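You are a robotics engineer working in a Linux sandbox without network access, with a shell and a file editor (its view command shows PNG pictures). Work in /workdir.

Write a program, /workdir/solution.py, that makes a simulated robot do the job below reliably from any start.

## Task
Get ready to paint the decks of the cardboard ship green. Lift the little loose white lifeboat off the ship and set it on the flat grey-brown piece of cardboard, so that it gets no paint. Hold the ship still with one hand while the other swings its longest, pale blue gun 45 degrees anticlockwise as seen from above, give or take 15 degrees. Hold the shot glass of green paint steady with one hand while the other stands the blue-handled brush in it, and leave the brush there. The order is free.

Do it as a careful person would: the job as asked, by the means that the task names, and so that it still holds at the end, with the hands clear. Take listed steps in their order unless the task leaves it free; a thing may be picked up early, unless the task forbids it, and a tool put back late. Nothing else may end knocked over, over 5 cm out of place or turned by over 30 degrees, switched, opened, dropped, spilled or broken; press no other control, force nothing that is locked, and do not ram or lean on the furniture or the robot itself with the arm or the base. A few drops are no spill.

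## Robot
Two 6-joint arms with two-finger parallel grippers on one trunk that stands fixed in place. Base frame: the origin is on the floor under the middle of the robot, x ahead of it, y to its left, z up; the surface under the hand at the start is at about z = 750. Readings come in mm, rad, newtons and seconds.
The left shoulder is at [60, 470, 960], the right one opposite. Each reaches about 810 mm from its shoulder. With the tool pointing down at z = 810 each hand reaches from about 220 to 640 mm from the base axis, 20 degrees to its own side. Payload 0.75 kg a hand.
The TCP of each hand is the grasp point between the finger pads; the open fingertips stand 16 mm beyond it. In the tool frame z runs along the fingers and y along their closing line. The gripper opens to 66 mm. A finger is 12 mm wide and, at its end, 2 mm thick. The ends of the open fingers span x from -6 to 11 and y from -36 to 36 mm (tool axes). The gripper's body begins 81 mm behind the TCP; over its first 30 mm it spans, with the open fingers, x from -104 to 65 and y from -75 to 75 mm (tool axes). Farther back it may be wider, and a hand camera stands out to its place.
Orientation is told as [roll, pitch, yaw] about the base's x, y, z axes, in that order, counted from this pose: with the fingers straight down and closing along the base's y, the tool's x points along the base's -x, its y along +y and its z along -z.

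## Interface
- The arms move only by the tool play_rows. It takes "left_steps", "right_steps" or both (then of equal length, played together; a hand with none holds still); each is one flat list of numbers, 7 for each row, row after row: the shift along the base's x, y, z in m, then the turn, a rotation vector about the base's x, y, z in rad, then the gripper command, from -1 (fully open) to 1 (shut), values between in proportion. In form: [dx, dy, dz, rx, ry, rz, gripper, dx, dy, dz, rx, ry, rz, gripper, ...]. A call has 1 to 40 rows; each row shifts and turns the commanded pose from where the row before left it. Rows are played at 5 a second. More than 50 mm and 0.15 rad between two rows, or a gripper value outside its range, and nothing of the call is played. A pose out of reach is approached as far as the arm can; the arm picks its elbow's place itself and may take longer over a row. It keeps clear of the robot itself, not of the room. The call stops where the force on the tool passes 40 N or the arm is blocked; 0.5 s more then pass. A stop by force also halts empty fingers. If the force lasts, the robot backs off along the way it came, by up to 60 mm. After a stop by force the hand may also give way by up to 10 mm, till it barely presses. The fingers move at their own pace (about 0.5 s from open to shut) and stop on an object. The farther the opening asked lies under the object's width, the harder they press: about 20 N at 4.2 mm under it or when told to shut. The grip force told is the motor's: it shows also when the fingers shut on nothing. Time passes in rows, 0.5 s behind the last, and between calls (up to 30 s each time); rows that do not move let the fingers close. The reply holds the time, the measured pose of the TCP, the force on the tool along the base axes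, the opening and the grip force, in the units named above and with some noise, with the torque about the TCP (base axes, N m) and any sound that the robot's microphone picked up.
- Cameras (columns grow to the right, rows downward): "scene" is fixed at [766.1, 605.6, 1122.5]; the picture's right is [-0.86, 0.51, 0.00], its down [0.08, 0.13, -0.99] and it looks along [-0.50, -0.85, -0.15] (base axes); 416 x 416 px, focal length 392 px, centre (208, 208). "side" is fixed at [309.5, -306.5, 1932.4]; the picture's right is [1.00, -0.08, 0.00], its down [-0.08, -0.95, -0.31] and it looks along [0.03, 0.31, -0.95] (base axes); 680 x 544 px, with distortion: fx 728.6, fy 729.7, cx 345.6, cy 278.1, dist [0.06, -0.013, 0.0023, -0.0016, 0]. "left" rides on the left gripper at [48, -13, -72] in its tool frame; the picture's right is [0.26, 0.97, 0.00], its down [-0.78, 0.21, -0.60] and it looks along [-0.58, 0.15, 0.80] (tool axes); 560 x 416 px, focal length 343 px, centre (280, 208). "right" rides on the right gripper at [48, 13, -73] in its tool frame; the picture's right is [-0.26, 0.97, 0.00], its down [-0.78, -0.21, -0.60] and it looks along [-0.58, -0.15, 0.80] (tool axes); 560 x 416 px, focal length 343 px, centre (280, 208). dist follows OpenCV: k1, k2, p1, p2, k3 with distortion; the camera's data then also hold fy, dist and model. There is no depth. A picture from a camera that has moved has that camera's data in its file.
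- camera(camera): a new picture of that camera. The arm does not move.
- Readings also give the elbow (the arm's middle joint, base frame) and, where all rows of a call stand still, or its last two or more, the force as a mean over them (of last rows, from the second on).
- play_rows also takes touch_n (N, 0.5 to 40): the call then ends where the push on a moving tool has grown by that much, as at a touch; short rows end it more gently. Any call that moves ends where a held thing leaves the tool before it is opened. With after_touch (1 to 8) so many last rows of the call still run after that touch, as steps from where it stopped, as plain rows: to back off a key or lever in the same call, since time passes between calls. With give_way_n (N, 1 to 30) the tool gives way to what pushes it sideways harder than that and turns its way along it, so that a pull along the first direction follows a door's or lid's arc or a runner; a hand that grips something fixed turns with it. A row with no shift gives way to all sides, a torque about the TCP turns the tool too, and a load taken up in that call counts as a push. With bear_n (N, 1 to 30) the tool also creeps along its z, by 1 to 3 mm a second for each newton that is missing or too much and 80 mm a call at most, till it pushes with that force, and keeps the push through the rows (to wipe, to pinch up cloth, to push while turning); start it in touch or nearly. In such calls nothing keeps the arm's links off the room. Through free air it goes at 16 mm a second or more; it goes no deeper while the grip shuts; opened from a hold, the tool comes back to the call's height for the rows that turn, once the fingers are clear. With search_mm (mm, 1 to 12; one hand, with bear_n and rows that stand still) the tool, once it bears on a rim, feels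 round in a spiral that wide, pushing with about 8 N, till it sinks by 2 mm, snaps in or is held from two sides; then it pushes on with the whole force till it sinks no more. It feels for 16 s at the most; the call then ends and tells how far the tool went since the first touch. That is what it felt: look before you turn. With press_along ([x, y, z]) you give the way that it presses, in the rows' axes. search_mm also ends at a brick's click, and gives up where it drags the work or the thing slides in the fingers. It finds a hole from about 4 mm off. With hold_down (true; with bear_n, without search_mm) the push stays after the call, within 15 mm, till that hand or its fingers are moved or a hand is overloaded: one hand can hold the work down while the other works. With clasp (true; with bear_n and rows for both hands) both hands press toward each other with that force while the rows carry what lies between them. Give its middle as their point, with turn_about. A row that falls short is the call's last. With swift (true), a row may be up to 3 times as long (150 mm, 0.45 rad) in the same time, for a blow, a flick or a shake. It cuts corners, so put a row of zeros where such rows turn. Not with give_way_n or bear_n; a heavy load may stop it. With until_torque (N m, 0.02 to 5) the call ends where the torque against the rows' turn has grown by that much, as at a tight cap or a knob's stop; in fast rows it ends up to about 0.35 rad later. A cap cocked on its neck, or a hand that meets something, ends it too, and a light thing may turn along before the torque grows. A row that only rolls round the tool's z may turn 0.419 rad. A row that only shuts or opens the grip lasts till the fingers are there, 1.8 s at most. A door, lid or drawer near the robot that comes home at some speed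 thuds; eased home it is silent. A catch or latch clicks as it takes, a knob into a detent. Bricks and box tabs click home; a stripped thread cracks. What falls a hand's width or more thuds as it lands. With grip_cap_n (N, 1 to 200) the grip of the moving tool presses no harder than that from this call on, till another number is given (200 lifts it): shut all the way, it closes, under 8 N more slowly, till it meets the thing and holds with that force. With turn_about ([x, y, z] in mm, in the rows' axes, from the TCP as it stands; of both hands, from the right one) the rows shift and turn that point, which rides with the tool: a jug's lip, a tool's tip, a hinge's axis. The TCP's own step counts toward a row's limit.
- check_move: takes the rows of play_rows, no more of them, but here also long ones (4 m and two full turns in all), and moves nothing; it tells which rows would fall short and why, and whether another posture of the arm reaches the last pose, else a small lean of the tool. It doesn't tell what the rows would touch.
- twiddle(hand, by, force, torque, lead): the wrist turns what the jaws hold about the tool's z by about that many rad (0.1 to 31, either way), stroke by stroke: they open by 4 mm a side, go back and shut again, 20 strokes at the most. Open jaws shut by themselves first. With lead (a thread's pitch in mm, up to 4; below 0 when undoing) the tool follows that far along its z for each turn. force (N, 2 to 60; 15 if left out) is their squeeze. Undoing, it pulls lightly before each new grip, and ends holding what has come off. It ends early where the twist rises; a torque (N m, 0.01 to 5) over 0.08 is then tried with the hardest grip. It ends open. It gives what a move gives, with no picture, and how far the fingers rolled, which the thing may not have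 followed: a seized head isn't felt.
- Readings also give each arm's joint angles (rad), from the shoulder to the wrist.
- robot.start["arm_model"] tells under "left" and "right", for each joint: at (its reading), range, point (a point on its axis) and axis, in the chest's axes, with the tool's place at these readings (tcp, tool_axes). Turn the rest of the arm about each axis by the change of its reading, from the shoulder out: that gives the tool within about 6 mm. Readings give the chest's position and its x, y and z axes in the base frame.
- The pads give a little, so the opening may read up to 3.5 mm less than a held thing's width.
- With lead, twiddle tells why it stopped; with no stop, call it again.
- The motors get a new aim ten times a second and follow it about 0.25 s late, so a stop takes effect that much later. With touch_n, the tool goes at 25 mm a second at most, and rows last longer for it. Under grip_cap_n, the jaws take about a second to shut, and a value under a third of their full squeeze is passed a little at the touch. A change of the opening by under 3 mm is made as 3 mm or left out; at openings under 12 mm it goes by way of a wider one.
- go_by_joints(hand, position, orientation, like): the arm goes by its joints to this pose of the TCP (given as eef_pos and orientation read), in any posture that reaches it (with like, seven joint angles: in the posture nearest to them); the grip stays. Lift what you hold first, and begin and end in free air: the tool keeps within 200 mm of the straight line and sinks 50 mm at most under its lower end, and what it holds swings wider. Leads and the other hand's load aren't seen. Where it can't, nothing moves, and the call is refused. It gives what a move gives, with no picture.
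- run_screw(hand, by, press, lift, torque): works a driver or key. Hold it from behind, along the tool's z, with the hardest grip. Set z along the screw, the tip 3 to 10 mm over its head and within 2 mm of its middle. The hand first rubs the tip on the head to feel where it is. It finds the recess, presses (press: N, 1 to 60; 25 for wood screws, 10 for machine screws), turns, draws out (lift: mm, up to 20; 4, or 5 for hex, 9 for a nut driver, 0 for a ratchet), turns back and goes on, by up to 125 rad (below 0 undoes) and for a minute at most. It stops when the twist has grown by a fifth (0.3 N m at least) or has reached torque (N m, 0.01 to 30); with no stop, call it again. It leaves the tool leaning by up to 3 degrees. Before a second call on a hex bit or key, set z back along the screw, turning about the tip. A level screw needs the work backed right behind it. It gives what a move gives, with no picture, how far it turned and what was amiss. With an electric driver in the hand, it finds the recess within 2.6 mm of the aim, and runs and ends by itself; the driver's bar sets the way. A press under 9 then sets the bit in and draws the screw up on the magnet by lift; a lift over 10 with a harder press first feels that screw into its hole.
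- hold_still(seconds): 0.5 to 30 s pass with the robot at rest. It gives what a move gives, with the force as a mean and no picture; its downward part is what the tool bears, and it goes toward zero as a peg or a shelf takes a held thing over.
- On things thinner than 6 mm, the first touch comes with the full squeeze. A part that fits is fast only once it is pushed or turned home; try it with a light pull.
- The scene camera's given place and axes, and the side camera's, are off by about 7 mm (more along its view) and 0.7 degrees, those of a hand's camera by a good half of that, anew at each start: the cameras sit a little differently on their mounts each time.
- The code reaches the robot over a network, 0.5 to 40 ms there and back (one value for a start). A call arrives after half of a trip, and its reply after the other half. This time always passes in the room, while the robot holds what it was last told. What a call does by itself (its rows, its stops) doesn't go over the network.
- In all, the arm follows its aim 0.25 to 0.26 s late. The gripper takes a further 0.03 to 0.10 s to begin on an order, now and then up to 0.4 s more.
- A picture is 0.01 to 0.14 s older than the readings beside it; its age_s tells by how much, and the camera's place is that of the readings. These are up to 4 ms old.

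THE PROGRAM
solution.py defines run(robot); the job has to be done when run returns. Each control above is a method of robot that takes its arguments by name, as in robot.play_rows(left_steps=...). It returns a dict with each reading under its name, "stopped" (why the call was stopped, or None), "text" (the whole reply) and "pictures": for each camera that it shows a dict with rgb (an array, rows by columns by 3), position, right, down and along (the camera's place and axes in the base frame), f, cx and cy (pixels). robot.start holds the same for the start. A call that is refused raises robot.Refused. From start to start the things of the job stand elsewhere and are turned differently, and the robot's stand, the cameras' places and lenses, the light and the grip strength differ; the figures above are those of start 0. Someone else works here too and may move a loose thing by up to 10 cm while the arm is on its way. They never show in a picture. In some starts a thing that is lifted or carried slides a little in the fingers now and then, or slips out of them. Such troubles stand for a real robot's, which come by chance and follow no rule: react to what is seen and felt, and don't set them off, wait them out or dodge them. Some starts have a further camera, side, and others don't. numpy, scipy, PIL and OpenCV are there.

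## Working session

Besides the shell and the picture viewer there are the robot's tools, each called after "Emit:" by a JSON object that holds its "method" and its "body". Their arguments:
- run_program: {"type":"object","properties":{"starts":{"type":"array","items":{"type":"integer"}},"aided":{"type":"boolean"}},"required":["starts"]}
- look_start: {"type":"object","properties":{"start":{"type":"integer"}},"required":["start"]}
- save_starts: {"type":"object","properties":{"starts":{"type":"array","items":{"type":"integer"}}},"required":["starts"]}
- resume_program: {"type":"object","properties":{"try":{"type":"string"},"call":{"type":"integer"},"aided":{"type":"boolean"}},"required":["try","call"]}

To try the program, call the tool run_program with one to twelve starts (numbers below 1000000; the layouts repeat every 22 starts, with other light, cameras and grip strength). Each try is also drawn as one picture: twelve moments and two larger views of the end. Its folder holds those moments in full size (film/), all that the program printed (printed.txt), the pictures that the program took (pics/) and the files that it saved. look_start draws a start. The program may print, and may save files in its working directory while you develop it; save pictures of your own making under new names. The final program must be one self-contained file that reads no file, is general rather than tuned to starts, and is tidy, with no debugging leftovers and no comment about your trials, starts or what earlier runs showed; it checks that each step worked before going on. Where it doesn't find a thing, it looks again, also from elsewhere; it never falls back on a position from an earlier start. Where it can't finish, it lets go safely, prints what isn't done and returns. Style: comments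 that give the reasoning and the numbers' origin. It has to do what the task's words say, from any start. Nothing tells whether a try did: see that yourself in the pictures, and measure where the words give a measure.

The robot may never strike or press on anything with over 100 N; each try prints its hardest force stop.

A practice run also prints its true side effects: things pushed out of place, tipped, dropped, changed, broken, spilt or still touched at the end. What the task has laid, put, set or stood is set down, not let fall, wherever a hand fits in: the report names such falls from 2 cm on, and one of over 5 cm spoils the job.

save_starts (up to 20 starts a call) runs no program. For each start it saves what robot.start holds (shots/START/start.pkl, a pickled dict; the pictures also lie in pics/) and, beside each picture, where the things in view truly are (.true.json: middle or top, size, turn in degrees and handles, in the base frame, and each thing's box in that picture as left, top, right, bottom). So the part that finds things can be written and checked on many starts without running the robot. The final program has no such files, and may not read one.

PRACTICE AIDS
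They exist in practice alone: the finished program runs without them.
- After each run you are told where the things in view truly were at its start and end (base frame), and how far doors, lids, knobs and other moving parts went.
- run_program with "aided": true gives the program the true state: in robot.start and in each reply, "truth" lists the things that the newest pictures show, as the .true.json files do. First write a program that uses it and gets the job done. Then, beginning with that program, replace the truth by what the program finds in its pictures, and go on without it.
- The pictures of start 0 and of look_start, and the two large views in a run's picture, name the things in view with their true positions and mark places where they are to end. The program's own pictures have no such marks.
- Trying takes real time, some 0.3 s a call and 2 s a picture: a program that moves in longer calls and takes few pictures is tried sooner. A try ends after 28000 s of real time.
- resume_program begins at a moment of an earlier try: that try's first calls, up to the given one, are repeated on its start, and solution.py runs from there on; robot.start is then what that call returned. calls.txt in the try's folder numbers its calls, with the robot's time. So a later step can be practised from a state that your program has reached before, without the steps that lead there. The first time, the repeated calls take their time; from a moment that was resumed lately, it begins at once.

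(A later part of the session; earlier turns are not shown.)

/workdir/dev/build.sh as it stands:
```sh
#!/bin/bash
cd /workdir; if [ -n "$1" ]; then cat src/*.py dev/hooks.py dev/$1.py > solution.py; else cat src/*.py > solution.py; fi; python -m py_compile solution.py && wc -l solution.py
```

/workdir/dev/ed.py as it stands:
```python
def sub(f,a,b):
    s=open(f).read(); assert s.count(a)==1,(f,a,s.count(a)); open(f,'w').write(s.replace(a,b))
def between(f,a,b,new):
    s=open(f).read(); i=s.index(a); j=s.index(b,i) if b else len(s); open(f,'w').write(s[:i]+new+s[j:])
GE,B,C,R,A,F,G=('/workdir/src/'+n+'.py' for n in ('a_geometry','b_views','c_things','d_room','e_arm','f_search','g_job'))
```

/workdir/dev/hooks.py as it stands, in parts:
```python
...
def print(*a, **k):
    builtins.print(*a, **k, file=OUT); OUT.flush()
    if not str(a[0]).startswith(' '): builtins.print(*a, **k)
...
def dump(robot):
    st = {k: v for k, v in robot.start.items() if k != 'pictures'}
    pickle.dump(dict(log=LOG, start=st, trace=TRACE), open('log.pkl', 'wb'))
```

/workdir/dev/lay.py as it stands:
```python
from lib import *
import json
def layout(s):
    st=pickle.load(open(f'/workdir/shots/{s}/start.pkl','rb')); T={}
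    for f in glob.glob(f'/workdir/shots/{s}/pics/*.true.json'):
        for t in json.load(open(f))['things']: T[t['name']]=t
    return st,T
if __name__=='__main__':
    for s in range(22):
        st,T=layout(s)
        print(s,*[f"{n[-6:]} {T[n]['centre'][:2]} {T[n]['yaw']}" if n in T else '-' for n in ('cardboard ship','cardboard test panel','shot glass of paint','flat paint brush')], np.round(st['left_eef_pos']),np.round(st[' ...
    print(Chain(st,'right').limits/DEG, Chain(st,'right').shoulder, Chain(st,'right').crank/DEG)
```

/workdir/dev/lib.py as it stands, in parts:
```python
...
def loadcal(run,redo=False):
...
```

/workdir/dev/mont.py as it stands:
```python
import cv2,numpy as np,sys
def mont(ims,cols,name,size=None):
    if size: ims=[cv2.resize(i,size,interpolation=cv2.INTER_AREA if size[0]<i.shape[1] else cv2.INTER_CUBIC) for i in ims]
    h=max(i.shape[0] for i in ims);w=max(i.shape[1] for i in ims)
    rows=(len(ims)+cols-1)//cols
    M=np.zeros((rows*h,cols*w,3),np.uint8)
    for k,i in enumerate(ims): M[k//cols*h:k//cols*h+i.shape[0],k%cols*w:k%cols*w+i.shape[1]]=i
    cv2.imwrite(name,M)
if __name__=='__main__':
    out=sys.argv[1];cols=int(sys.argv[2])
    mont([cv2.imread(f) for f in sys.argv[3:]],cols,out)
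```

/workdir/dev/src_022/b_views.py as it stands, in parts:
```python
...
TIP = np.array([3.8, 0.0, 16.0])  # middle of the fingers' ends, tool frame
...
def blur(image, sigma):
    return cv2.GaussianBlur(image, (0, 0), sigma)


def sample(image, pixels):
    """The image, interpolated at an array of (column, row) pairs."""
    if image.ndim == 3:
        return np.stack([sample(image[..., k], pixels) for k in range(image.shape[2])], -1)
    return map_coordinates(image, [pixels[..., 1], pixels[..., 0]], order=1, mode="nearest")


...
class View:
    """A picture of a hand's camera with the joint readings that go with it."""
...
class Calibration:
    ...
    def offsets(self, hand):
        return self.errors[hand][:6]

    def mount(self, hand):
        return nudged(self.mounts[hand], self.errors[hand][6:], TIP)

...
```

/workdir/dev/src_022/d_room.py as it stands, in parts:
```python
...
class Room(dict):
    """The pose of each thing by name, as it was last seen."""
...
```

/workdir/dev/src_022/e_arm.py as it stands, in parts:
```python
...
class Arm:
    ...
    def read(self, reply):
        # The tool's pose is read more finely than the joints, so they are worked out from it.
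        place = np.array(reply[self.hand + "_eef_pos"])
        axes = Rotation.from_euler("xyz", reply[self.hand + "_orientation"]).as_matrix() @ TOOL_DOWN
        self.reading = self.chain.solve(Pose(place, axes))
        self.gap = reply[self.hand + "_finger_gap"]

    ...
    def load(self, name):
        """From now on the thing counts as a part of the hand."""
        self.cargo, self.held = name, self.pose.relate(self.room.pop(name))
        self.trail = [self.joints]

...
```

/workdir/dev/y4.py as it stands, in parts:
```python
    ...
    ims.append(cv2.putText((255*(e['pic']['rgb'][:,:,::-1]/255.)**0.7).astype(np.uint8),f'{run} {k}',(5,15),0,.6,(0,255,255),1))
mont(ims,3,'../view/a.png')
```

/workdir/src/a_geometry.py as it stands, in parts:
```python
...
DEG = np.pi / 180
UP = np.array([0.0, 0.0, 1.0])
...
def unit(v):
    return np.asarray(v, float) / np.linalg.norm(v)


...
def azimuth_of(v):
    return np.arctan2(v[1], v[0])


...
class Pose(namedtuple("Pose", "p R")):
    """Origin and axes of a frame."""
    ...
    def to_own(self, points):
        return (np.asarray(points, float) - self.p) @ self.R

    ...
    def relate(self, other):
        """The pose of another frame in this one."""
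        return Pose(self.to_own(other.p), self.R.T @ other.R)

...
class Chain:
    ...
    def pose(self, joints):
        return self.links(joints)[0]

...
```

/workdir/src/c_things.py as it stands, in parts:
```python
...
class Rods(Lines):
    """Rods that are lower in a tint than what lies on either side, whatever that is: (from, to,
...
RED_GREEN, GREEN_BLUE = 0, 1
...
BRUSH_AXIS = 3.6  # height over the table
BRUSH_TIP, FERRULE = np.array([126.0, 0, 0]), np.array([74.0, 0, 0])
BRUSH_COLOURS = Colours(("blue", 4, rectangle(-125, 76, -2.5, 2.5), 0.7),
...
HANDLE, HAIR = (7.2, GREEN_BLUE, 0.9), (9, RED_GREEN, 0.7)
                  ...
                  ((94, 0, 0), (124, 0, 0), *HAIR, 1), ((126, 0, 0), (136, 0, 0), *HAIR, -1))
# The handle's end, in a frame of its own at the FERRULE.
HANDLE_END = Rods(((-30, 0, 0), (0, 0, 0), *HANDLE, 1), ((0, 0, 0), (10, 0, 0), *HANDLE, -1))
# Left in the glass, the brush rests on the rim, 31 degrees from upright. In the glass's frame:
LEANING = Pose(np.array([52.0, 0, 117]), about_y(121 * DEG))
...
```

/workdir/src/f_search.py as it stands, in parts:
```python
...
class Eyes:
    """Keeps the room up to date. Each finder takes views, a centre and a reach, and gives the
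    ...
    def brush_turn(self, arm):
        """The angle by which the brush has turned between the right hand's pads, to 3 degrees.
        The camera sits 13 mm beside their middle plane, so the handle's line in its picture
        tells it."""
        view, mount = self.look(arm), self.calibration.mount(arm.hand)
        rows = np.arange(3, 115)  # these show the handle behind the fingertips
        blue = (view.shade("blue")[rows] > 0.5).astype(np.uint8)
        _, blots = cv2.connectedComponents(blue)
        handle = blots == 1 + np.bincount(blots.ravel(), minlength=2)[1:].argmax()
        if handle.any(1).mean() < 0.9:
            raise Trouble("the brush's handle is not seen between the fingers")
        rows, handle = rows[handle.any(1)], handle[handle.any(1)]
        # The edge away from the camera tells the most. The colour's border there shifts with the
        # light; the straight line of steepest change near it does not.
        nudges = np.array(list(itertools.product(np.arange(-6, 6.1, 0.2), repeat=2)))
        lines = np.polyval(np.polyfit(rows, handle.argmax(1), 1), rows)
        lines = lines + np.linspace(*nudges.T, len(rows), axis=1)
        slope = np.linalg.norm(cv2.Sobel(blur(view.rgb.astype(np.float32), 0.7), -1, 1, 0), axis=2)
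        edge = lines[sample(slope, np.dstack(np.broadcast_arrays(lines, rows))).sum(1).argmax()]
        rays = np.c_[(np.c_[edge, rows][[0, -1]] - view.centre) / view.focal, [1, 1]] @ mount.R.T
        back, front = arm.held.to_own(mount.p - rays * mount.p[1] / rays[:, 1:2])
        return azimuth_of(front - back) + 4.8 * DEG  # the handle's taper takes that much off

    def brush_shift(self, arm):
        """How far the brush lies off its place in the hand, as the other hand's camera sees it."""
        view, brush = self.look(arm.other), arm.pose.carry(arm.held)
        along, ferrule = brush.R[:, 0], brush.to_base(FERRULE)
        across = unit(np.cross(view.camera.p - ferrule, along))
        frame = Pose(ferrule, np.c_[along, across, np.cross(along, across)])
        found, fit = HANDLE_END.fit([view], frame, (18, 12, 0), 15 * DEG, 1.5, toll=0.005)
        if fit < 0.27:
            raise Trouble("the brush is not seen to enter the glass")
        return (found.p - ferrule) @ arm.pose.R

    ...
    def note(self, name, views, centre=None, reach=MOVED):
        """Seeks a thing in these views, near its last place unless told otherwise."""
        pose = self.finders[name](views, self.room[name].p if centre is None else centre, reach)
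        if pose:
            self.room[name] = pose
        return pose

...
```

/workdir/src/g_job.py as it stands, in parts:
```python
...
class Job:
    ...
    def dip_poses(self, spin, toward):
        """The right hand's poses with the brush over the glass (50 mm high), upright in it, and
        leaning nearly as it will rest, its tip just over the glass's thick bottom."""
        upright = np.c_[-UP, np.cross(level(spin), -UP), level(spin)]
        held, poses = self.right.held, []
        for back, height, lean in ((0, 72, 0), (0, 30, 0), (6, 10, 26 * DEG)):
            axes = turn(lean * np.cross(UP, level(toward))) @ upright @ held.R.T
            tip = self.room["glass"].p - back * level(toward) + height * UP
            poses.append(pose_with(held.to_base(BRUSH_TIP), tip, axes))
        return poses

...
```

View /workdir/view/a.png

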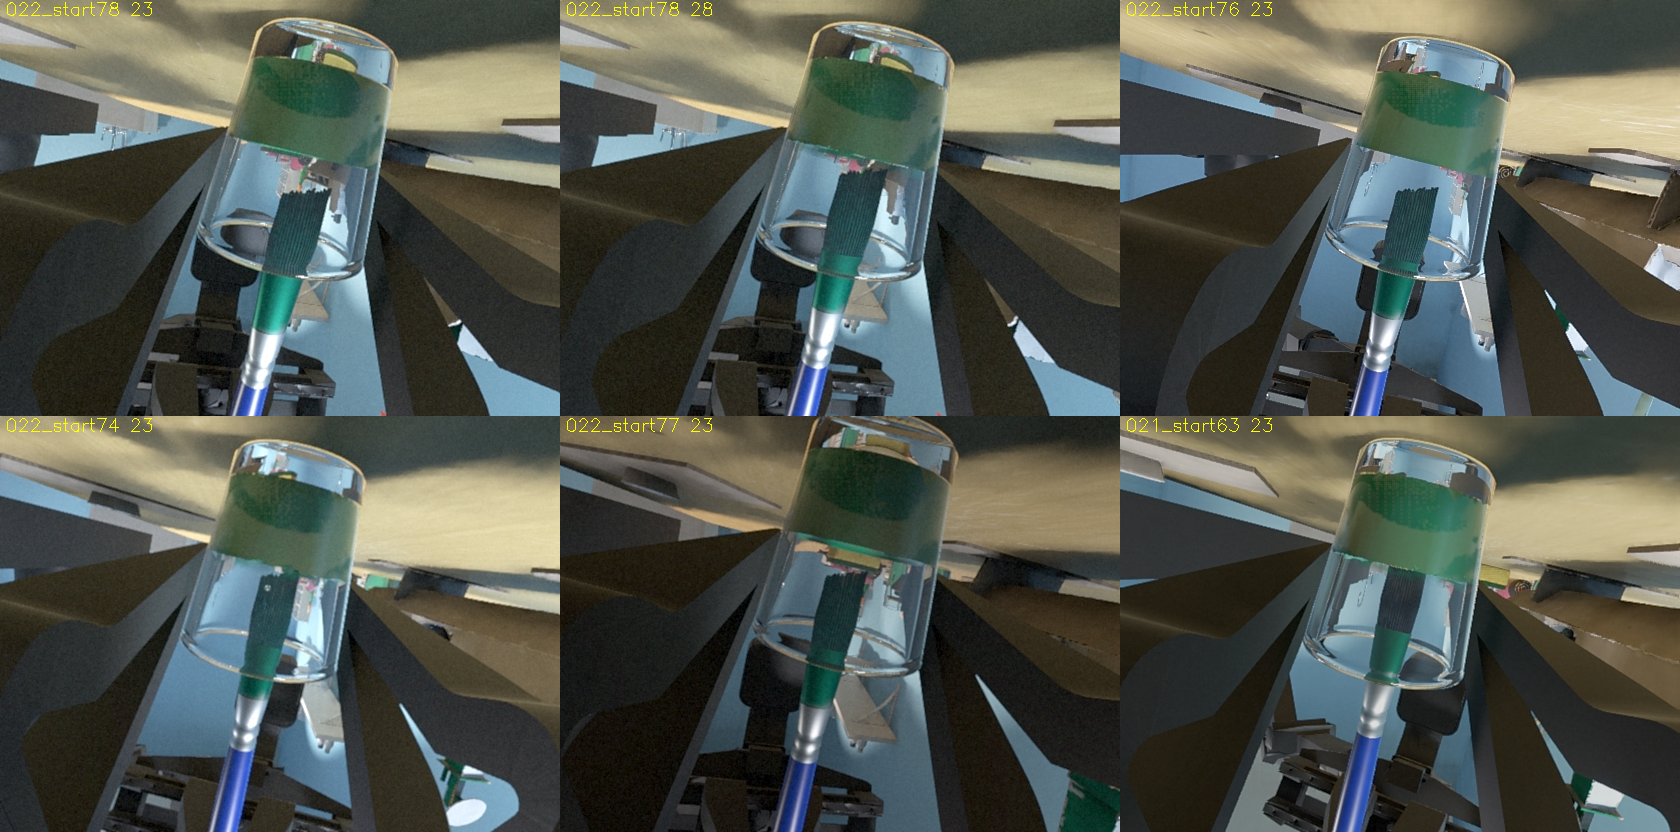

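```bash
cd /workdir/dev; cat > y5.py <<'EOF'
from lib import *
import re
PAINT=(7.2,RED_GREEN,0.7)
M={'old':HANDLE_END,
 'a':Rods(((-20,0,0),(0,0,0),*HANDLE,1),((0,0,0),(10,0,0),*HANDLE,-1),((8,0,0),(18,0,0),*PAINT,-1),((18,0,0),(38,0,0),*PAINT,1)),
 'b':Rods(((-16,0,0),(0,0,0),*HANDLE,1),((0,0,0),(8,0,0),*HANDLE,-1),((10,0,0),(18,0,0),*HAIR,-1),((18,0,0),(34,0,0),*HAIR,1)),
 'c':Rods(((-14,0,0),(0,0,0),*HANDLE,1),((0,0,0),(8,0,0),*HANDLE,-1),((10,0,0),(18,0,0),*PAINT,-1),((18,0,0),(32,0,0),*PAINT,1))}
ims=[]
for run in sys.argv[1:]:
    cal,V,D=loadcal(run); L=D['log']; txt=open(f'/workdir/runs/{run}/dev.txt').read()
    for m in re.finditer(r' (\d+):brush_turn',txt):
        k=int(m[1])+1; v=V[k]
        if v.hand!='left': continue
        g=Pose(*L[k]['room']['glass']); ferrule=g.p+82*UP; along=-UP
        out=[]
        for name,model in M.items():
            res=[]
            for view in (v,V[k-2]):
                across=unit(np.cross(view.camera.p-ferrule,along)); frame=Pose(ferrule,np.c_[along,across,np.cross(along,across)])
                f,fit=model.fit([view],frame,(18,12,0),15*DEG,1.5,toll=0.005); res.append((fit,frame.to_own(f.p)))
            out.append(f'{name} {res[0][0]:.2f} {res[0][1][0]:5.1f} {res[0][1][1]:5.1f} neg {res[1][0]:.2f}')
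        print(run[-2:],k,' | '.join(out),flush=True)
EOF
(python -W ignore y5.py $(for s in $(seq 69 80); do echo 022_start$s; done) > o0.txt 2>&1 &  python -W ignore y5.py $(for s in $(seq 57 68); do echo 021_start$s; done) > o1.txt 2>&1; wait); cat o0.txt o1.txt
```

```text
69 23 old 0.41   4.9  -1.1 neg -0.00 | a 0.40   2.2  -1.1 neg -0.00 | b 0.44   0.4  -1.5 neg -0.00 | c 0.42   0.4  -1.1 neg -0.00
70 24 old 0.46   4.5   0.7 neg 0.03 | a 0.43   2.2   1.1 neg 0.00 | b 0.47   2.2   0.7 neg 0.00 | c 0.45   2.2   1.1 neg 0.00
71 24 old 0.48   1.1  -0.4 neg 0.00 | a 0.44  -1.9   0.0 neg 0.00 | b 0.47  -1.9  -0.0 neg 0.00 | c 0.45  -1.9   0.0 neg -0.00
72 23 old 0.42   2.6  -0.4 neg 0.00 | a 0.43  -1.1   0.8 neg 0.00 | b 0.46  -1.5   0.4 neg 0.00 | c 0.44  -1.5   0.4 neg 0.00
73 23 old 0.39   2.3   1.2 neg 0.01 | a 0.38   0.4   0.7 neg 0.00 | b 0.45   0.0   0.8 neg 0.00 | c 0.42  -0.8   0.8 neg 0.00
74 23 old 0.46   5.3  -1.5 neg 0.11 | a 0.41   1.9  -1.9 neg 0.04 | b 0.45   1.9  -1.9 neg 0.07 | c 0.41   1.9  -1.9 neg 0.07
75 25 old 0.44   1.9  -2.2 neg 0.00 | a 0.42  -1.1  -2.2 neg 0.00 | b 0.45  -1.1  -2.2 neg 0.00 | c 0.43  -1.1  -1.9 neg 0.00
76 23 old 0.39   0.8  -1.4 neg 0.02 | a 0.38  -2.2   0.0 neg 0.00 | b 0.43  -2.2   0.0 neg 0.00 | c 0.44  -2.2   0.0 neg 0.00
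77 23 old 0.39   2.6   0.4 neg 0.03 | a 0.44  -1.1   1.1 neg 0.01 | b 0.47  -1.9   0.8 neg 0.01 | c 0.45  -1.5   1.1 neg 0.02
78 23 old 0.16   1.5  -1.5 neg 0.02 | a 0.31  -8.6  -1.9 neg 0.00 | b 0.36  -8.6  -1.9 neg 0.01 | c 0.33  -8.6  -1.9 neg 0.00
78 28 old 0.30   1.5  -2.6 neg 0.02 | a 0.36  -2.3  -1.1 neg 0.00 | b 0.43  -2.2  -1.1 neg 0.00 | c 0.42  -2.2  -0.7 neg 0.00
79 23 old 0.43   2.7   0.6 neg 0.08 | a 0.42   0.8   0.7 neg 0.03 | b 0.49  -1.1   0.7 neg 0.06 | c 0.46  -1.5   0.7 neg 0.06
80 23 old 0.48   4.5   0.4 neg 0.04 | a 0.43   1.9   0.7 neg 0.01 | b 0.47   2.2   0.4 neg 0.01 | c 0.44   2.2   0.8 neg 0.01
57 23 old 0.40   4.1  -0.8 neg 0.06 | a 0.39   0.8   0.0 neg -0.00 | b 0.46   0.8   0.0 neg 0.03 | c 0.43   0.0   0.0 neg 0.03
58 23 old 0.40   3.8   1.5 neg 0.00 | a 0.41   0.0   1.5 neg -0.00 | b 0.46   0.4   1.1 neg -0.00 | c 0.42   0.7   1.5 neg -0.00
59 24 old 0.52   3.4   0.7 neg 0.00 | a 0.45   0.8  -0.4 neg 0.00 | b 0.48   0.8  -0.4 neg 0.00 | c 0.45   0.8   0.0 neg 0.00
60 23 old 0.44   2.2  -2.6 neg 0.09 | a 0.40  -1.1  -1.5 neg 0.03 | b 0.47  -3.0  -1.9 neg 0.05 | c 0.44  -3.0  -1.9 neg 0.05
61 23 old 0.50   4.1   0.0 neg -0.00 | a 0.44   1.1   0.4 neg -0.00 | b 0.47   1.1   0.4 neg -0.00 | c 0.45   1.1   0.4 neg -0.00
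62 23 old 0.53   2.6  -0.4 neg 0.00 | a 0.45  -1.1   0.0 neg 0.00 | b 0.48  -0.8  -0.4 neg 0.00 | c 0.45  -1.1   0.0 neg 0.00
63 23 old 0.49  10.1  -1.1 neg 0.00 | a 0.33   7.9  -1.5 neg 0.00 | b 0.38   7.9  -1.5 neg 0.00 | c 0.37   7.9  -1.5 neg 0.00
64 24 old 0.40   8.0  -0.6 neg 0.04 | a 0.43   0.8   1.1 neg -0.01 | b 0.47   1.1   0.8 neg -0.00 | c 0.44   1.1   0.8 neg -0.00
65 23 old 0.45   0.0   1.5 neg 0.01 | a 0.44  -2.6   2.2 neg 0.00 | b 0.47  -2.2   1.9 neg 0.00 | c 0.45  -2.6   2.2 neg 0.00
66 23 old 0.44   4.5   0.0 neg 0.00 | a 0.42   0.8  -0.8 neg -0.00 | b 0.46   0.8  -0.8 neg -0.00 | c 0.43   0.8  -0.8 neg -0.00
67 23 old 0.46   4.1   1.5 neg 0.06 | a 0.43   2.2   1.5 neg 0.03 | b 0.48   0.4   1.5 neg 0.03 | c 0.45   0.4   1.5 neg 0.03
68 24 old 0.53  -0.3  -0.0 neg 0.01 | a 0.44  -3.0  -0.4 neg 0.00 | b 0.49  -2.6  -0.4 neg 0.00 | c 0.46  -2.6  -0.4 neg 0.00
```

```bash
cd /workdir/dev; python - <<'EOF'
from ed import *
sub(C,'''# The handle's end, in a frame of its own at the FERRULE.
HANDLE_END = Rods(((-30, 0, 0), (0, 0, 0), *HANDLE, 1), ((0, 0, 0), (10, 0, 0), *HANDLE, -1))
''','''# The bare steel between the blue and the green, in a frame of its own at the FERRULE.
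FERRULE_RODS = Rods(((-24, 0, 0), (-8, 0, 0), *HANDLE, 1), ((-8, 0, 0), (0, 0, 0), *HANDLE, -1),
                    ((0, 0, 0), (8, 0, 0), *HAIR, -1), ((8, 0, 0), (24, 0, 0), *HAIR, 1))
''')
sub(C,'np.array([74.0, 0, 0])','np.array([84.0, 0, 0])')
sub(F,'''HANDLE_END.fit([view], frame, (18, 12, 0), 15 * DEG, 1.5, toll=0.005)
        if fit < 0.27:''','''FERRULE_RODS.fit([view], frame, (18, 12, 0), 15 * DEG, 1.5, toll=0.005)
        if fit < 0.22:''')
s=open('y5.py').read()
i=s.index("M={"); j=s.index("ims=[]")
s=s[:i]+"M={'new':FERRULE_RODS}\n"+s[j:].replace('82*UP','72*UP')
open('y5.py','w').write(s)
EOF
(python -W ignore y5.py $(for s in $(seq 69 80); do echo 022_start$s; done) > o0.txt 2>&1 &  python -W ignore y5.py $(for s in $(seq 57 68); do echo 021_start$s; done) > o1.txt 2>&1; wait); cat o0.txt o1.txt
```

```text
69 23 new 0.48   0.4  -1.5 neg 0.00
70 24 new 0.49   1.9   1.1 neg 0.00
71 24 new 0.50  -2.2  -0.4 neg 0.00
72 23 new 0.50  -1.5   0.4 neg 0.00
73 23 new 0.48  -0.8   0.8 neg 0.00
74 23 new 0.46   1.9  -1.9 neg 0.04
75 25 new 0.49  -1.1  -2.6 neg 0.00
76 23 new 0.47  -3.0  -0.4 neg 0.00
77 23 new 0.51  -2.6   0.8 neg 0.01
78 23 new 0.39  -9.4  -1.9 neg 0.00
78 28 new 0.47  -2.2  -1.5 neg 0.00
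79 23 new 0.52  -1.1   0.8 neg 0.07
80 23 new 0.48   2.2   0.8 neg 0.02
57 23 new 0.49   0.0   0.0 neg 0.05
58 23 new 0.49   0.0   1.5 neg 0.01
59 24 new 0.50   0.4   0.0 neg 0.00
60 23 new 0.50  -3.0  -1.9 neg 0.06
61 23 new 0.49   1.1  -0.0 neg 0.00
62 23 new 0.49  -1.1  -0.4 neg 0.00
63 23 new 0.40   6.8  -1.9 neg 0.00
64 24 new 0.49   0.8   0.8 neg -0.01
65 23 new 0.50  -2.6   1.5 neg 0.00
66 23 new 0.49   0.8  -0.8 neg 0.00
67 23 new 0.51   0.4   1.5 neg 0.02
68 24 new 0.52  -3.0  -0.4 neg 0.00
```

```bash
cd /workdir/dev; cat > y6.py <<'EOF'
from lib import *
import re
out=[]
for run in sys.argv[1:]:
    cal,V,D=loadcal(run); L=D['log']; T=D['trace']; txt=open(f'/workdir/runs/{run}/dev.txt').read()
    for m in re.finditer(r' (\d+):brush_turn (\S+)',txt):
        k=int(m[1])
        j=max(i for i in range(len(T)) if T[i]['n']<=k and T[i]['hand']=='right' and T[i]['load'] is None)
        n=T[j]['n']  # pictures taken before the grasp
        tool=cal.chains['right'].pose(T[j]['reading']+cal.offsets('right'))
        # the brush as last seen
        room=Room({a:Pose(*p) for a,p in L[n-1]['room'].items()}); E=Eyes([],cal,room); b=E.note('brush',[V[n-1]])
        held=tool.relate(b)
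        along, across = unit(held.R[:, 0] * [1, 0, 1]), [0, 1, 0]
        h2=Pose(held.p * [1, 0, 1], np.c_[along, np.cross(across, along), across])
        print(run[-2:],k,'est',m[2],'pads',h2.to_own(TIP).round(1),'tilt %.1f'%(np.arcsin(along[2])/DEG),'skew %.1f'%(np.arcsin(held.R[1,0])/DEG),'gap',V[k].gap,flush=True)
        out.append(dict(run=run,k=k,est=float(m[2]),rgb=V[k].rgb,focal=V[k].focal,wood=V[k].wood,mount=tuple(cal.mount('right')),held=tuple(h2)))
pickle.dump(out,open(f'turn3_{sys.argv[1][:3]}.pkl','wb'))
EOF
(python -W ignore y6.py $(for s in $(seq 69 80); do echo 022_start$s; done) > o0.txt 2>&1 &  python -W ignore y6.py $(for s in $(seq 57 68); do echo 021_start$s; done) > o1.txt 2>&1; wait); cat o0.txt o1.txt; cat v6.py
```

```text
69 22 est 0.5 pads [9.9 0.9 0. ] tilt 25.0 skew -0.3 gap 6.7
70 23 est 1.1 pads [9.7 1.4 0. ] tilt 24.8 skew -0.3 gap 6.5
71 23 est 1.1 pads [10.8  0.6  0. ] tilt 24.8 skew 0.3 gap 6.2
72 22 est -2.0 pads [10.9  0.   0. ] tilt 25.2 skew -0.4 gap 6.2
73 22 est 0.0 pads [10.8  0.4  0. ] tilt 25.1 skew 0.4 gap 6.4
74 22 est -3.8 pads [9.5 0.2 0. ] tilt 25.0 skew 0.4 gap 6.5
75 24 est 0.3 pads [11.1 -1.3  0. ] tilt 25.2 skew -0.1 gap 6.3
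76 22 est 0.9 pads [10.   0.3  0. ] tilt 25.0 skew -0.0 gap 6.4
77 22 est 0.1 pads [11.4 -0.2  0. ] tilt 25.3 skew -0.4 gap 6.4
78 22 est -5.7 pads [10.2  0.3  0. ] tilt 24.8 skew -0.6 gap 6.2
78 27 est -5.1 pads [ 8.5 -0.6  0. ] tilt 24.9 skew 0.3 gap 6.2
79 22 est -0.4 pads [10.1 -0.2  0. ] tilt 25.0 skew -0.4 gap 6.5
80 22 est -1.1 pads [11.1 -0.2  0. ] tilt 25.1 skew -0.2 gap 6.3
57 22 est 0.5 pads [11.6 -0.1  0. ] tilt 25.1 skew -0.2 gap 6.5
58 22 est -0.7 pads [10.7  0.7  0. ] tilt 25.2 skew -0.3 gap 6.5
59 23 est 1.0 pads [10.8  0.1  0. ] tilt 25.2 skew 0.3 gap 6.4
60 22 est 1.1 pads [11.3 -0.9  0. ] tilt 25.3 skew 0.1 gap 6.4
61 22 est 1.2 pads [10.5 -1.9  0. ] tilt 25.1 skew -0.1 gap 6.1
62 22 est 0.8 pads [9.5 0.8 0. ] tilt 25.2 skew -0.2 gap 6.2
63 22 est 1.3 pads [10.8 -0.7  0. ] tilt 25.1 skew 0.1 gap 6.3
64 23 est 1.1 pads [-9.5 -0.2  0. ] tilt 24.9 skew -0.1 gap 5.9
65 22 est -0.1 pads [12.3 -0.9  0. ] tilt 25.1 skew -0.2 gap 6.3
66 22 est 1.0 pads [10.9  0.2  0. ] tilt 25.1 skew 0.1 gap 6.4
67 22 est 0.6 pads [10.1 -1.1  0. ] tilt 25.4 skew -0.4 gap 6.5
68 23 est 0.8 pads [12.8 -0.4  0. ] tilt 25.0 skew 0.1 gap 6.3
from lib import *
data=pickle.load(open('turnset.pkl','rb'))
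def est(d,power,sig,root,hi=115):
    log=np.log(d['rgb'].astype(np.float32)+6)-d['wood']
    lg=blur(log,0.8); gb=lg[...,1]-lg[...,2]
    rows=np.arange(3,hi)
    count, blots, sizes, _ = cv2.connectedComponentsWithStats((gb[rows]<-0.9).astype(np.uint8))
    handle = blots == 1 + sizes[1:, cv2.CC_STAT_AREA].argmax()
    rows, handle = rows[handle.any(1)], handle[handle.any(1)]
    im=d['rgb'].astype(np.float32)**root if root else log
    slope = np.linalg.norm(cv2.Sobel(blur(im, sig), -1, 1, 0), axis=2)**power
    nudges = np.array(list(itertools.product(np.arange(-6, 6.1, 0.2), repeat=2)))
    lines = np.polyval(np.polyfit(rows, handle.argmax(1), 1), rows) + np.linspace(*nudges.T, len(rows), axis=1)
    e=lines[sample(slope, np.dstack(np.broadcast_arrays(lines, rows))).sum(1).argmax()]
    m=Pose(*d['mount']); rays=np.c_[(np.c_[e,rows][[0,-1]]-[279.5,207.5])/d['f'],[1,1]]@m.R.T
    n=np.cross(*rays); return np.arctan(n[0]/n[2])/DEG-{'start30':10,'start33':32}.get(d['run'][4:],25)
for p in ((1,1,.5),(2,1,.5),(3,1,.5),(2,.7,.5),(2,1,1),(1,1,1),(2,.7,1),(1,.7,1),(1,.5,.5)):
    a=np.array([est(d,*p) for d in data]); m=np.median(a); print(p,round(m,1),a.std().round(2),np.sort(a-m)[[0,1,2,-3,-2,-1]].round(1))
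```

```bash
cd /workdir/dev; cat > y7.py <<'EOF'
from lib import *
data=pickle.load(open('turn3_022.pkl','rb'))
ims=[]
for d in data:
    if d['run'][-2:] not in ('78','74','72','76','80'): continue
    log=np.log(d['rgb'].astype(np.float32)+6)-d['wood']
    lg=blur(log,0.8); gb=lg[...,1]-lg[...,2]
    rows=np.arange(3,115)
    count, blots, sizes, _ = cv2.connectedComponentsWithStats((gb[rows]<-0.9).astype(np.uint8))
    handle = blots == 1 + sizes[1:, cv2.CC_STAT_AREA].argmax()
    rows, handle = rows[handle.any(1)], handle[handle.any(1)]
    slope = np.linalg.norm(cv2.Sobel(blur(d['rgb'].astype(np.float32), .7), -1, 1, 0), axis=2)
    nudges = np.array(list(itertools.product(np.arange(-6, 6.1, 0.2), repeat=2)))
    lines = np.polyval(np.polyfit(rows, handle.argmax(1), 1), rows) + np.linspace(*nudges.T, len(rows), axis=1)
    e=lines[sample(slope, np.dstack(np.broadcast_arrays(lines, rows))).sum(1).argmax()]
    x0=230;S=4
    im=cv2.resize((255*(d['rgb'][:150,x0:x0+100,::-1]/255.)**0.55).astype(np.uint8),None,fx=S,fy=S,interpolation=cv2.INTER_CUBIC)
    for r,c,b in zip(rows[::4],e[::4],handle.argmax(1)[::4]):
        cv2.circle(im,(int((c-x0+.5)*S),int((r+.5)*S)),1,(0,255,255),-1); cv2.circle(im,(int((b-x0)*S),int((r+2.5)*S)),1,(0,0,255),-1)
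    ims.append(cv2.putText(im,f"{d['run']} {d['est']}",(5,590),0,.6,(0,255,255),1))
mont(ims,3,'../view/a.png')
EOF
python y7.py
```

```text
(no output)
```

View /workdir/view/a.png

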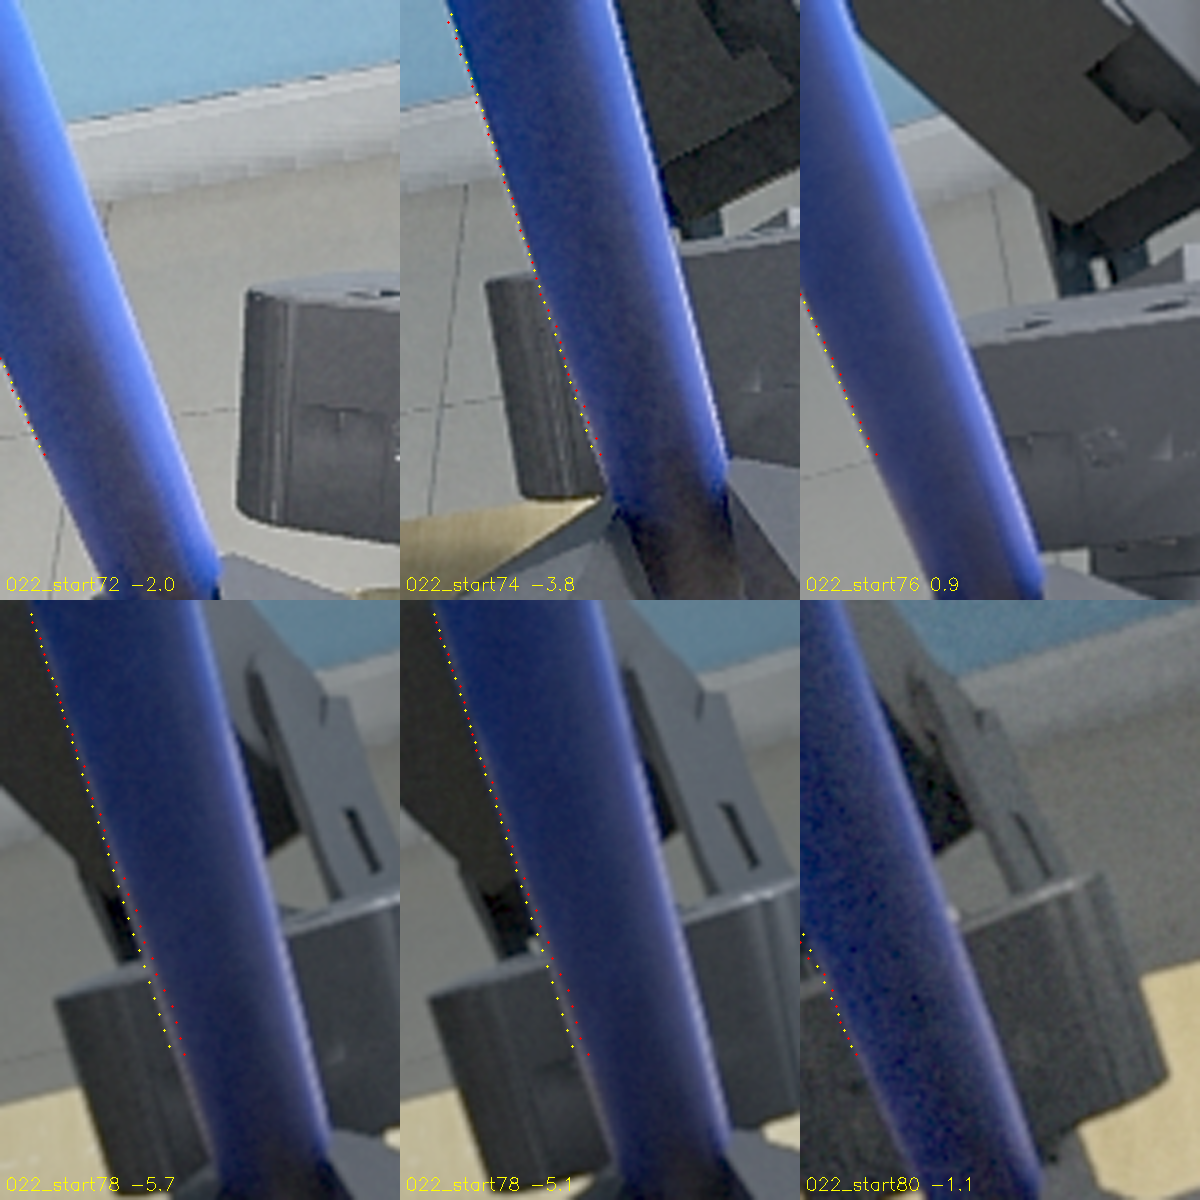

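```bash
cd /workdir/dev; cat > y8.py <<'EOF'
from lib import *
data=pickle.load(open('turn3_022.pkl','rb'))+pickle.load(open('turn3_021.pkl','rb'))
for d in pickle.load(open('turnset.pkl','rb')):
    t={'start30':10,'start33':32}.get(d['run'][4:],25)*DEG
    d['focal']=d['f']; d['held']=(0,np.c_[[-np.cos(t),0,np.sin(t)],[0,0,0],[0,0,0]]); d['est']=np.nan; data.append(d)
print(data[0]['held'][1][:,0])
R=[]
for d in data:
    log=np.log(d['rgb'].astype(np.float32)+6)-d['wood']
    lg=blur(log,0.8); gb=lg[...,1]-lg[...,2]
    rows=np.arange(3,115)
    count, blots, sizes, _ = cv2.connectedComponentsWithStats((gb[rows]<-0.9).astype(np.uint8))
    handle = blots == 1 + sizes[1:, cv2.CC_STAT_AREA].argmax()
    rows, handle = rows[handle.any(1)], handle[handle.any(1)]
    slope = np.linalg.norm(cv2.Sobel(blur(d['rgb'].astype(np.float32), .7), -1, 1, 0), axis=2)
    nudges = np.array(list(itertools.product(np.arange(-6, 6.1, 0.2), repeat=2)))
    lines = np.polyval(np.polyfit(rows, handle.argmax(1), 1), rows) + np.linspace(*nudges.T, len(rows), axis=1)
    e=lines[sample(slope, np.dstack(np.broadcast_arrays(lines, rows))).sum(1).argmax()]
    m=Pose(*d['mount']); rays=np.c_[(np.c_[e,rows][[0,-1]]-[279.5,207.5])/d['focal'],[1,1]]@m.R.T
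    n=unit(np.cross(*rays)); dd=d['held'][1][:,0]
    R.append((d['run'],m.p[1],np.hypot(n[0],n[2]),np.arcsin(n@dd)/DEG,d['est'],n[1]))
for r in sorted(R,key=lambda r:r[1]): print(r[0],'y %.1f lever %.3f resid %.2f est %.1f ny %.2f'%r[1:])
EOF
python y8.py
```

```text
[-0.91 -0.    0.42]
022_start78 y 5.2 lever 0.127 resid -1.33 est -5.7 ny -0.99
022_start78 y 5.2 lever 0.126 resid -1.23 est -5.1 ny -0.99
022_start74 y 5.4 lever 0.129 resid -1.11 est -3.8 ny -0.99
017_start34 y 8.1 lever 0.194 resid -0.94 est nan ny -0.98
016_start13 y 9.2 lever 0.215 resid -0.96 est nan ny -0.98
015_start13 y 9.3 lever 0.210 resid -1.17 est nan ny -0.98
015_start13 y 9.3 lever 0.208 resid -1.26 est nan ny -0.98
015_start13 y 9.3 lever 0.205 resid -1.51 est nan ny -0.98
015_start13 y 9.3 lever 0.207 resid -1.27 est nan ny -0.98
022_start75 y 9.3 lever 0.217 resid -0.97 est 0.3 ny -0.98
016_start17 y 9.5 lever 0.192 resid -1.04 est nan ny -0.98
021_start57 y 9.6 lever 0.193 resid -0.81 est 0.5 ny -0.98
015_start17 y 9.7 lever 0.191 resid -1.19 est nan ny -0.98
015_start17 y 9.7 lever 0.191 resid -1.01 est nan ny -0.98
015_start17 y 9.7 lever 0.190 resid -1.03 est nan ny -0.98
015_start17 y 9.7 lever 0.191 resid -0.91 est nan ny -0.98
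017_start27 y 10.1 lever 0.225 resid -1.12 est nan ny -0.97
021_start61 y 10.3 lever 0.237 resid -0.86 est 1.2 ny -0.97
017_start30 y 10.4 lever 0.176 resid -0.94 est nan ny -0.98
021_start65 y 10.6 lever 0.200 resid -1.01 est -0.1 ny -0.98
022_start79 y 11.0 lever 0.213 resid -1.10 est -0.4 ny -0.98
014_start4 y 11.1 lever 0.230 resid -0.95 est nan ny -0.97
014_start4 y 11.1 lever 0.231 resid -0.93 est nan ny -0.97
014_start4 y 11.1 lever 0.233 resid -1.07 est nan ny -0.97
014_start4 y 11.1 lever 0.234 resid -0.75 est nan ny -0.97
015_start5 y 11.2 lever 0.240 resid -0.86 est nan ny -0.97
015_start5 y 11.2 lever 0.237 resid -0.82 est nan ny -0.97
015_start5 y 11.2 lever 0.232 resid -1.01 est nan ny -0.97
015_start5 y 11.2 lever 0.232 resid -1.02 est nan ny -0.97
016_start21 y 11.2 lever 0.223 resid -1.24 est nan ny -0.97
016_start23 y 11.3 lever 0.222 resid -0.89 est nan ny -0.98
016_start22 y 11.4 lever 0.232 resid -1.34 est nan ny -0.97
022_start71 y 11.6 lever 0.247 resid -0.90 est 1.1 ny -0.97
017_start29 y 11.6 lever 0.217 resid -0.89 est nan ny -0.98
017_start37 y 11.9 lever 0.221 resid -0.92 est nan ny -0.98
021_start60 y 11.9 lever 0.237 resid -0.89 est 1.1 ny -0.97
015_start6 y 11.9 lever 0.251 resid -1.06 est nan ny -0.97
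015_start6 y 11.9 lever 0.246 resid -1.16 est nan ny -0.97
015_start6 y 11.9 lever 0.245 resid -1.28 est nan ny -0.97
015_start6 y 11.9 lever 0.245 resid -1.31 est nan ny -0.97
022_start70 y 11.9 lever 0.226 resid -0.84 est 1.1 ny -0.97
015_start11 y 11.9 lever 0.230 resid -1.37 est nan ny -0.97
015_start11 y 11.9 lever 0.231 resid -1.21 est nan ny -0.97
015_start11 y 11.9 lever 0.235 resid -1.16 est nan ny -0.97
015_start11 y 11.9 lever 0.235 resid -0.91 est nan ny -0.97
022_start73 y 12.0 lever 0.276 resid -1.34 est 0.0 ny -0.96
017_start32 y 12.0 lever 0.225 resid -1.12 est nan ny -0.97
021_start68 y 12.2 lever 0.244 resid -1.00 est 0.8 ny -0.97
022_start76 y 12.2 lever 0.235 resid -0.95 est 0.9 ny -0.97
017_start28 y 12.2 lever 0.239 resid -1.37 est nan ny -0.97
015_start3 y 12.3 lever 0.240 resid -1.33 est nan ny -0.97
015_start3 y 12.3 lever 0.239 resid -1.13 est nan ny -0.97
015_start3 y 12.3 lever 0.240 resid -1.01 est nan ny -0.97
015_start3 y 12.3 lever 0.240 resid -1.01 est nan ny -0.97
015_start15 y 12.5 lever 0.227 resid -1.56 est nan ny -0.97
015_start15 y 12.5 lever 0.229 resid -1.36 est nan ny -0.97
015_start15 y 12.5 lever 0.230 resid -1.38 est nan ny -0.97
015_start15 y 12.5 lever 0.231 resid -1.27 est nan ny -0.97
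022_start80 y 12.7 lever 0.247 resid -1.46 est -1.1 ny -0.97
022_start69 y 12.9 lever 0.286 resid -1.18 est 0.5 ny -0.96
015_start14 y 13.1 lever 0.261 resid -1.16 est nan ny -0.97
015_start14 y 13.1 lever 0.259 resid -1.11 est nan ny -0.97
015_start14 y 13.1 lever 0.259 resid -1.25 est nan ny -0.97
015_start14 y 13.1 lever 0.261 resid -1.12 est nan ny -0.97
016_start20 y 13.2 lever 0.255 resid -1.24 est nan ny -0.97
021_start62 y 13.2 lever 0.271 resid -1.07 est 0.8 ny -0.96
016_start18 y 13.2 lever 0.246 resid -1.56 est nan ny -0.97
014_start0 y 13.3 lever 0.250 resid -1.34 est nan ny -0.97
014_start0 y 13.3 lever 0.246 resid -1.32 est nan ny -0.97
014_start0 y 13.3 lever 0.244 resid -1.36 est nan ny -0.97
014_start0 y 13.3 lever 0.244 resid -1.30 est nan ny -0.97
016_start25 y 13.4 lever 0.238 resid -1.25 est nan ny -0.97
021_start59 y 13.4 lever 0.264 resid -1.00 est 1.0 ny -0.96
016_start19 y 13.4 lever 0.264 resid -1.16 est nan ny -0.96
022_start77 y 13.4 lever 0.248 resid -1.17 est 0.1 ny -0.97
015_start12 y 13.4 lever 0.266 resid -0.35 est nan ny -0.96
015_start12 y 13.4 lever 0.257 resid -1.04 est nan ny -0.97
015_start12 y 13.4 lever 0.250 resid -2.00 est nan ny -0.97
015_start12 y 13.4 lever 0.258 resid -0.88 est nan ny -0.97
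015_start8 y 13.5 lever 0.235 resid -0.92 est nan ny -0.97
015_start8 y 13.5 lever 0.234 resid -1.02 est nan ny -0.97
015_start8 y 13.5 lever 0.236 resid -0.95 est nan ny -0.97
015_start8 y 13.5 lever 0.236 resid -0.94 est nan ny -0.97
017_start31 y 13.5 lever 0.257 resid -1.05 est nan ny -0.97
022_start72 y 13.5 lever 0.250 resid -1.71 est -2.0 ny -0.97
021_start63 y 13.8 lever 0.269 resid -0.96 est 1.3 ny -0.96
014_start7 y 14.1 lever 0.271 resid -1.30 est nan ny -0.96
014_start7 y 14.1 lever 0.270 resid -0.99 est nan ny -0.96
014_start7 y 14.1 lever 0.268 resid -0.98 est nan ny -0.96
014_start7 y 14.1 lever 0.269 resid -0.94 est nan ny -0.96
017_start35 y 14.3 lever 0.289 resid -1.23 est nan ny -0.96
016_start9 y 14.4 lever 0.259 resid -1.17 est nan ny -0.97
016_start26 y 14.4 lever 0.282 resid -1.32 est nan ny -0.96
021_start67 y 14.5 lever 0.287 resid -1.20 est 0.6 ny -0.96
015_start9 y 14.5 lever 0.260 resid -1.29 est nan ny -0.97
015_start9 y 14.5 lever 0.256 resid -1.44 est nan ny -0.97
015_start9 y 14.5 lever 0.256 resid -1.35 est nan ny -0.97
015_start9 y 14.5 lever 0.256 resid -1.43 est nan ny -0.97
015_start16 y 14.6 lever 0.265 resid -1.29 est nan ny -0.96
015_start16 y 14.6 lever 0.262 resid -1.49 est nan ny -0.97
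015_start16 y 14.6 lever 0.263 resid -1.45 est nan ny -0.96
015_start16 y 14.6 lever 0.265 resid -1.33 est nan ny -0.96
021_start58 y 14.9 lever 0.293 resid -1.61 est -0.7 ny -0.96
017_start33 y 15.0 lever 0.317 resid -0.96 est nan ny -0.95
014_start2 y 15.2 lever 0.273 resid -1.08 est nan ny -0.96
014_start2 y 15.2 lever 0.271 resid -1.43 est nan ny -0.96
014_start2 y 15.2 lever 0.269 resid -1.65 est nan ny -0.96
014_start2 y 15.2 lever 0.269 resid -1.56 est nan ny -0.96
014_start1 y 15.6 lever 0.309 resid -0.99 est nan ny -0.95
014_start1 y 15.6 lever 0.304 resid -1.45 est nan ny -0.95
014_start1 y 15.6 lever 0.306 resid -1.52 est nan ny -0.95
014_start1 y 15.6 lever 0.308 resid -1.23 est nan ny -0.95
017_start36 y 15.8 lever 0.266 resid -1.27 est nan ny -0.96
017_start38 y 16.0 lever 0.270 resid -1.19 est nan ny -0.96
021_start64 y 16.3 lever 0.301 resid -1.11 est 1.1 ny -0.95
016_start24 y 16.4 lever 0.291 resid -1.48 est nan ny -0.96
014_start10 y 17.0 lever 0.291 resid -1.47 est nan ny -0.96
014_start10 y 17.0 lever 0.291 resid -1.21 est nan ny -0.96
014_start10 y 17.0 lever 0.293 resid -1.20 est nan ny -0.96
014_start10 y 17.0 lever 0.295 resid -0.93 est nan ny -0.96
021_start66 y 17.9 lever 0.311 resid -1.17 est 1.0 ny -0.95
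```

```bash
cd /workdir/dev; python - <<'EOF'
from ed import *
sub(F,'''        return azimuth_of(front - back) + 4.8 * DEG  # the handle's taper takes that much off
''','''        # The handle's taper of 1.15 degrees counts the more, the flatter that plane is seen.
        slant = np.linalg.norm(unit(np.cross(*rays))[::2])
        return azimuth_of(front - back) + 1.15 * DEG / slant
''')
sub(F,'''        """The angle by which the brush has turned between the right hand's pads, to 3 degrees.
        The camera sits 13 mm beside their middle plane, so the handle's line in its picture
        tells it."""''','''        """The angle by which the brush has turned between the right hand's pads, to 3 degrees.
        The camera sits some 13 mm beside their middle plane, so the handle's line in its picture
        tells it."""''')
sub(G,'(6, 10, 26 * DEG)','(6, 12, 26 * DEG)')
EOF
cat > y9.py <<'EOF'
from lib import *
from types import SimpleNamespace as NS
for d in pickle.load(open('turn3_022.pkl','rb'))+pickle.load(open('turn3_021.pkl','rb')):
    v=View('right',dict(rgb=d['rgb'],f=d['focal'],cx=280,cy=208,position=[0,0,0],right=[1,0,0],down=[0,1,0],along=[0,0,1]),None,6); v.wood=d['wood']
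    E=Eyes([],NS(mount=lambda h:Pose(*d['mount'])),None); E.look=lambda a:v
    print(d['run'][-2:],d['est'],round(E.brush_turn(NS(hand='right',held=Pose(*d['held'])))/DEG,1),end=' | ')
EOF
python y9.py; sed -i 's/job.left.park(); room\[.lifeboat.\]=true\[.lifeboat.\]/job.left.park()/' fake.py; python -W ignore fake.py move_lifeboat,swing_gun,stand_brush all r | cut -c1-150; ./build.sh r1
```

```text
69 0.5 -0.1 | 70 1.1 1.4 | 71 1.1 1.0 | 72 -2.0 -2.3 | 73 0.0 -0.7 | 74 -3.8 0.3 | 75 0.3 0.8 | 76 0.9 0.8 | 77 0.1 -0.1 | 78 -5.7 -1.5 | 78 -5.1 -0.7 | 79 -0.4 0.2 | 80 -1.1 -1.3 | 57 0.5 1.7 | 58 -0.7 -1.6 | 59 1.0 0.6 | 60 1.1 1.1 | 61 1.2 1.2 | 62 0.8 0.3 | 63 1.3 0.7 | 64 1.1 0.1 | 65 -0.1 0.7 | 66 1.0 -0.1 | 67 0.6 -0.2 | 68 0.8 0.6 | 0 | 275s 158 calls cpu0.8 | to set the lifeboat do#5:15 | to lift the lifeboat#2:6 | to carry the lifeboat#8:3 | to bring the right han#17:3
1 | 264s 153 calls cpu0.8 | to carry the lifeboat#7:5 | to bring the right han#6:3
2 | 269s 156 calls cpu0.8 | to carry the lifeboat#7:3 | to bring the right han#6:1
3 | 271s 156 calls cpu1.1 | to carry the lifeboat#7:2 | to bring the right han#17:3
4 | 274s 158 calls cpu0.8 | to grasp the lifeboat#2:2 | to lift the lifeboat#4:9 | to carry the lifeboat#8:2 | to bring the right han#6:3
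5 | 265s 153 calls cpu0.8 | to lift the lifeboat#3:5 | to carry the lifeboat#7:4 | to bring the right han#10:3
6 | 270s 156 calls cpu0.9 | to set the lifeboat do#3:12 | to carry the lifeboat#10:5 | to bring the right han#17:3
7 | 274s 159 calls cpu0.7 | to set the lifeboat do#3:15 | to lift the lifeboat#2:5 | to carry the lifeboat#7:6 | to bring the right han#2:7 | to bring
8 | 267s 155 calls cpu0.8 | to carry the lifeboat#7:2 | to bring the right han#6:3
9 | 271s 158 calls cpu1.0 | to carry the lifeboat#18:4 | to bring the right han#2:6 | to bring the right han#6:1 | to bring the right han#3:3
10 | 275s 160 calls cpu1.3 | to grasp the lifeboat#2:2 | to lift the lifeboat#2:2 | to carry the lifeboat#16:1 | to bring the right han#17:3
11 | 272s 155 calls cpu0.8 | to carry the lifeboat#7:2 | to bring the right han#17:0
12 | 266s 155 calls cpu0.8 | to carry the lifeboat#7:2 | to bring the right han#17:3
13 | 270s 157 calls cpu0.6 | to lift the lifeboat#3:2 | to carry the lifeboat#8:5 | to bring the right han#3:2
14 | 272s 159 calls cpu1.1 | to lift the lifeboat#2:1 | to carry the lifeboat#14:8 | to bring the right han#25:-0
15 | 264s 155 calls cpu0.7 | to lift the lifeboat#2:2 | to carry the lifeboat#7:3
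16 | 264s 152 calls cpu0.9 | to set the lifeboat do#3:4 | to carry the lifeboat#7:3 | to bring the right han#10:2
17 | 272s 158 calls cpu1.1 | to lift the lifeboat#3:5 | to carry the lifeboat#16:4 | to bring the right han#17:3
18 | 271s 155 calls cpu1.0 | to carry the lifeboat#7:2 | to bring the right han#17:3
19 | 270s 156 calls cpu1.0 | to set the lifeboat do#3:2 | to carry the lifeboat#8:2 | to bring the right han#2:9 | to bring the right han#17:0
20 | 269s 156 calls cpu1.0 | to carry the lifeboat#8:2 | to bring the right han#25:-2
21 | 273s 158 calls cpu0.7 | to lift the lifeboat#3:7 | to carry the lifeboat#8:2 | to bring the right han#6:3
1820 solution.py
```

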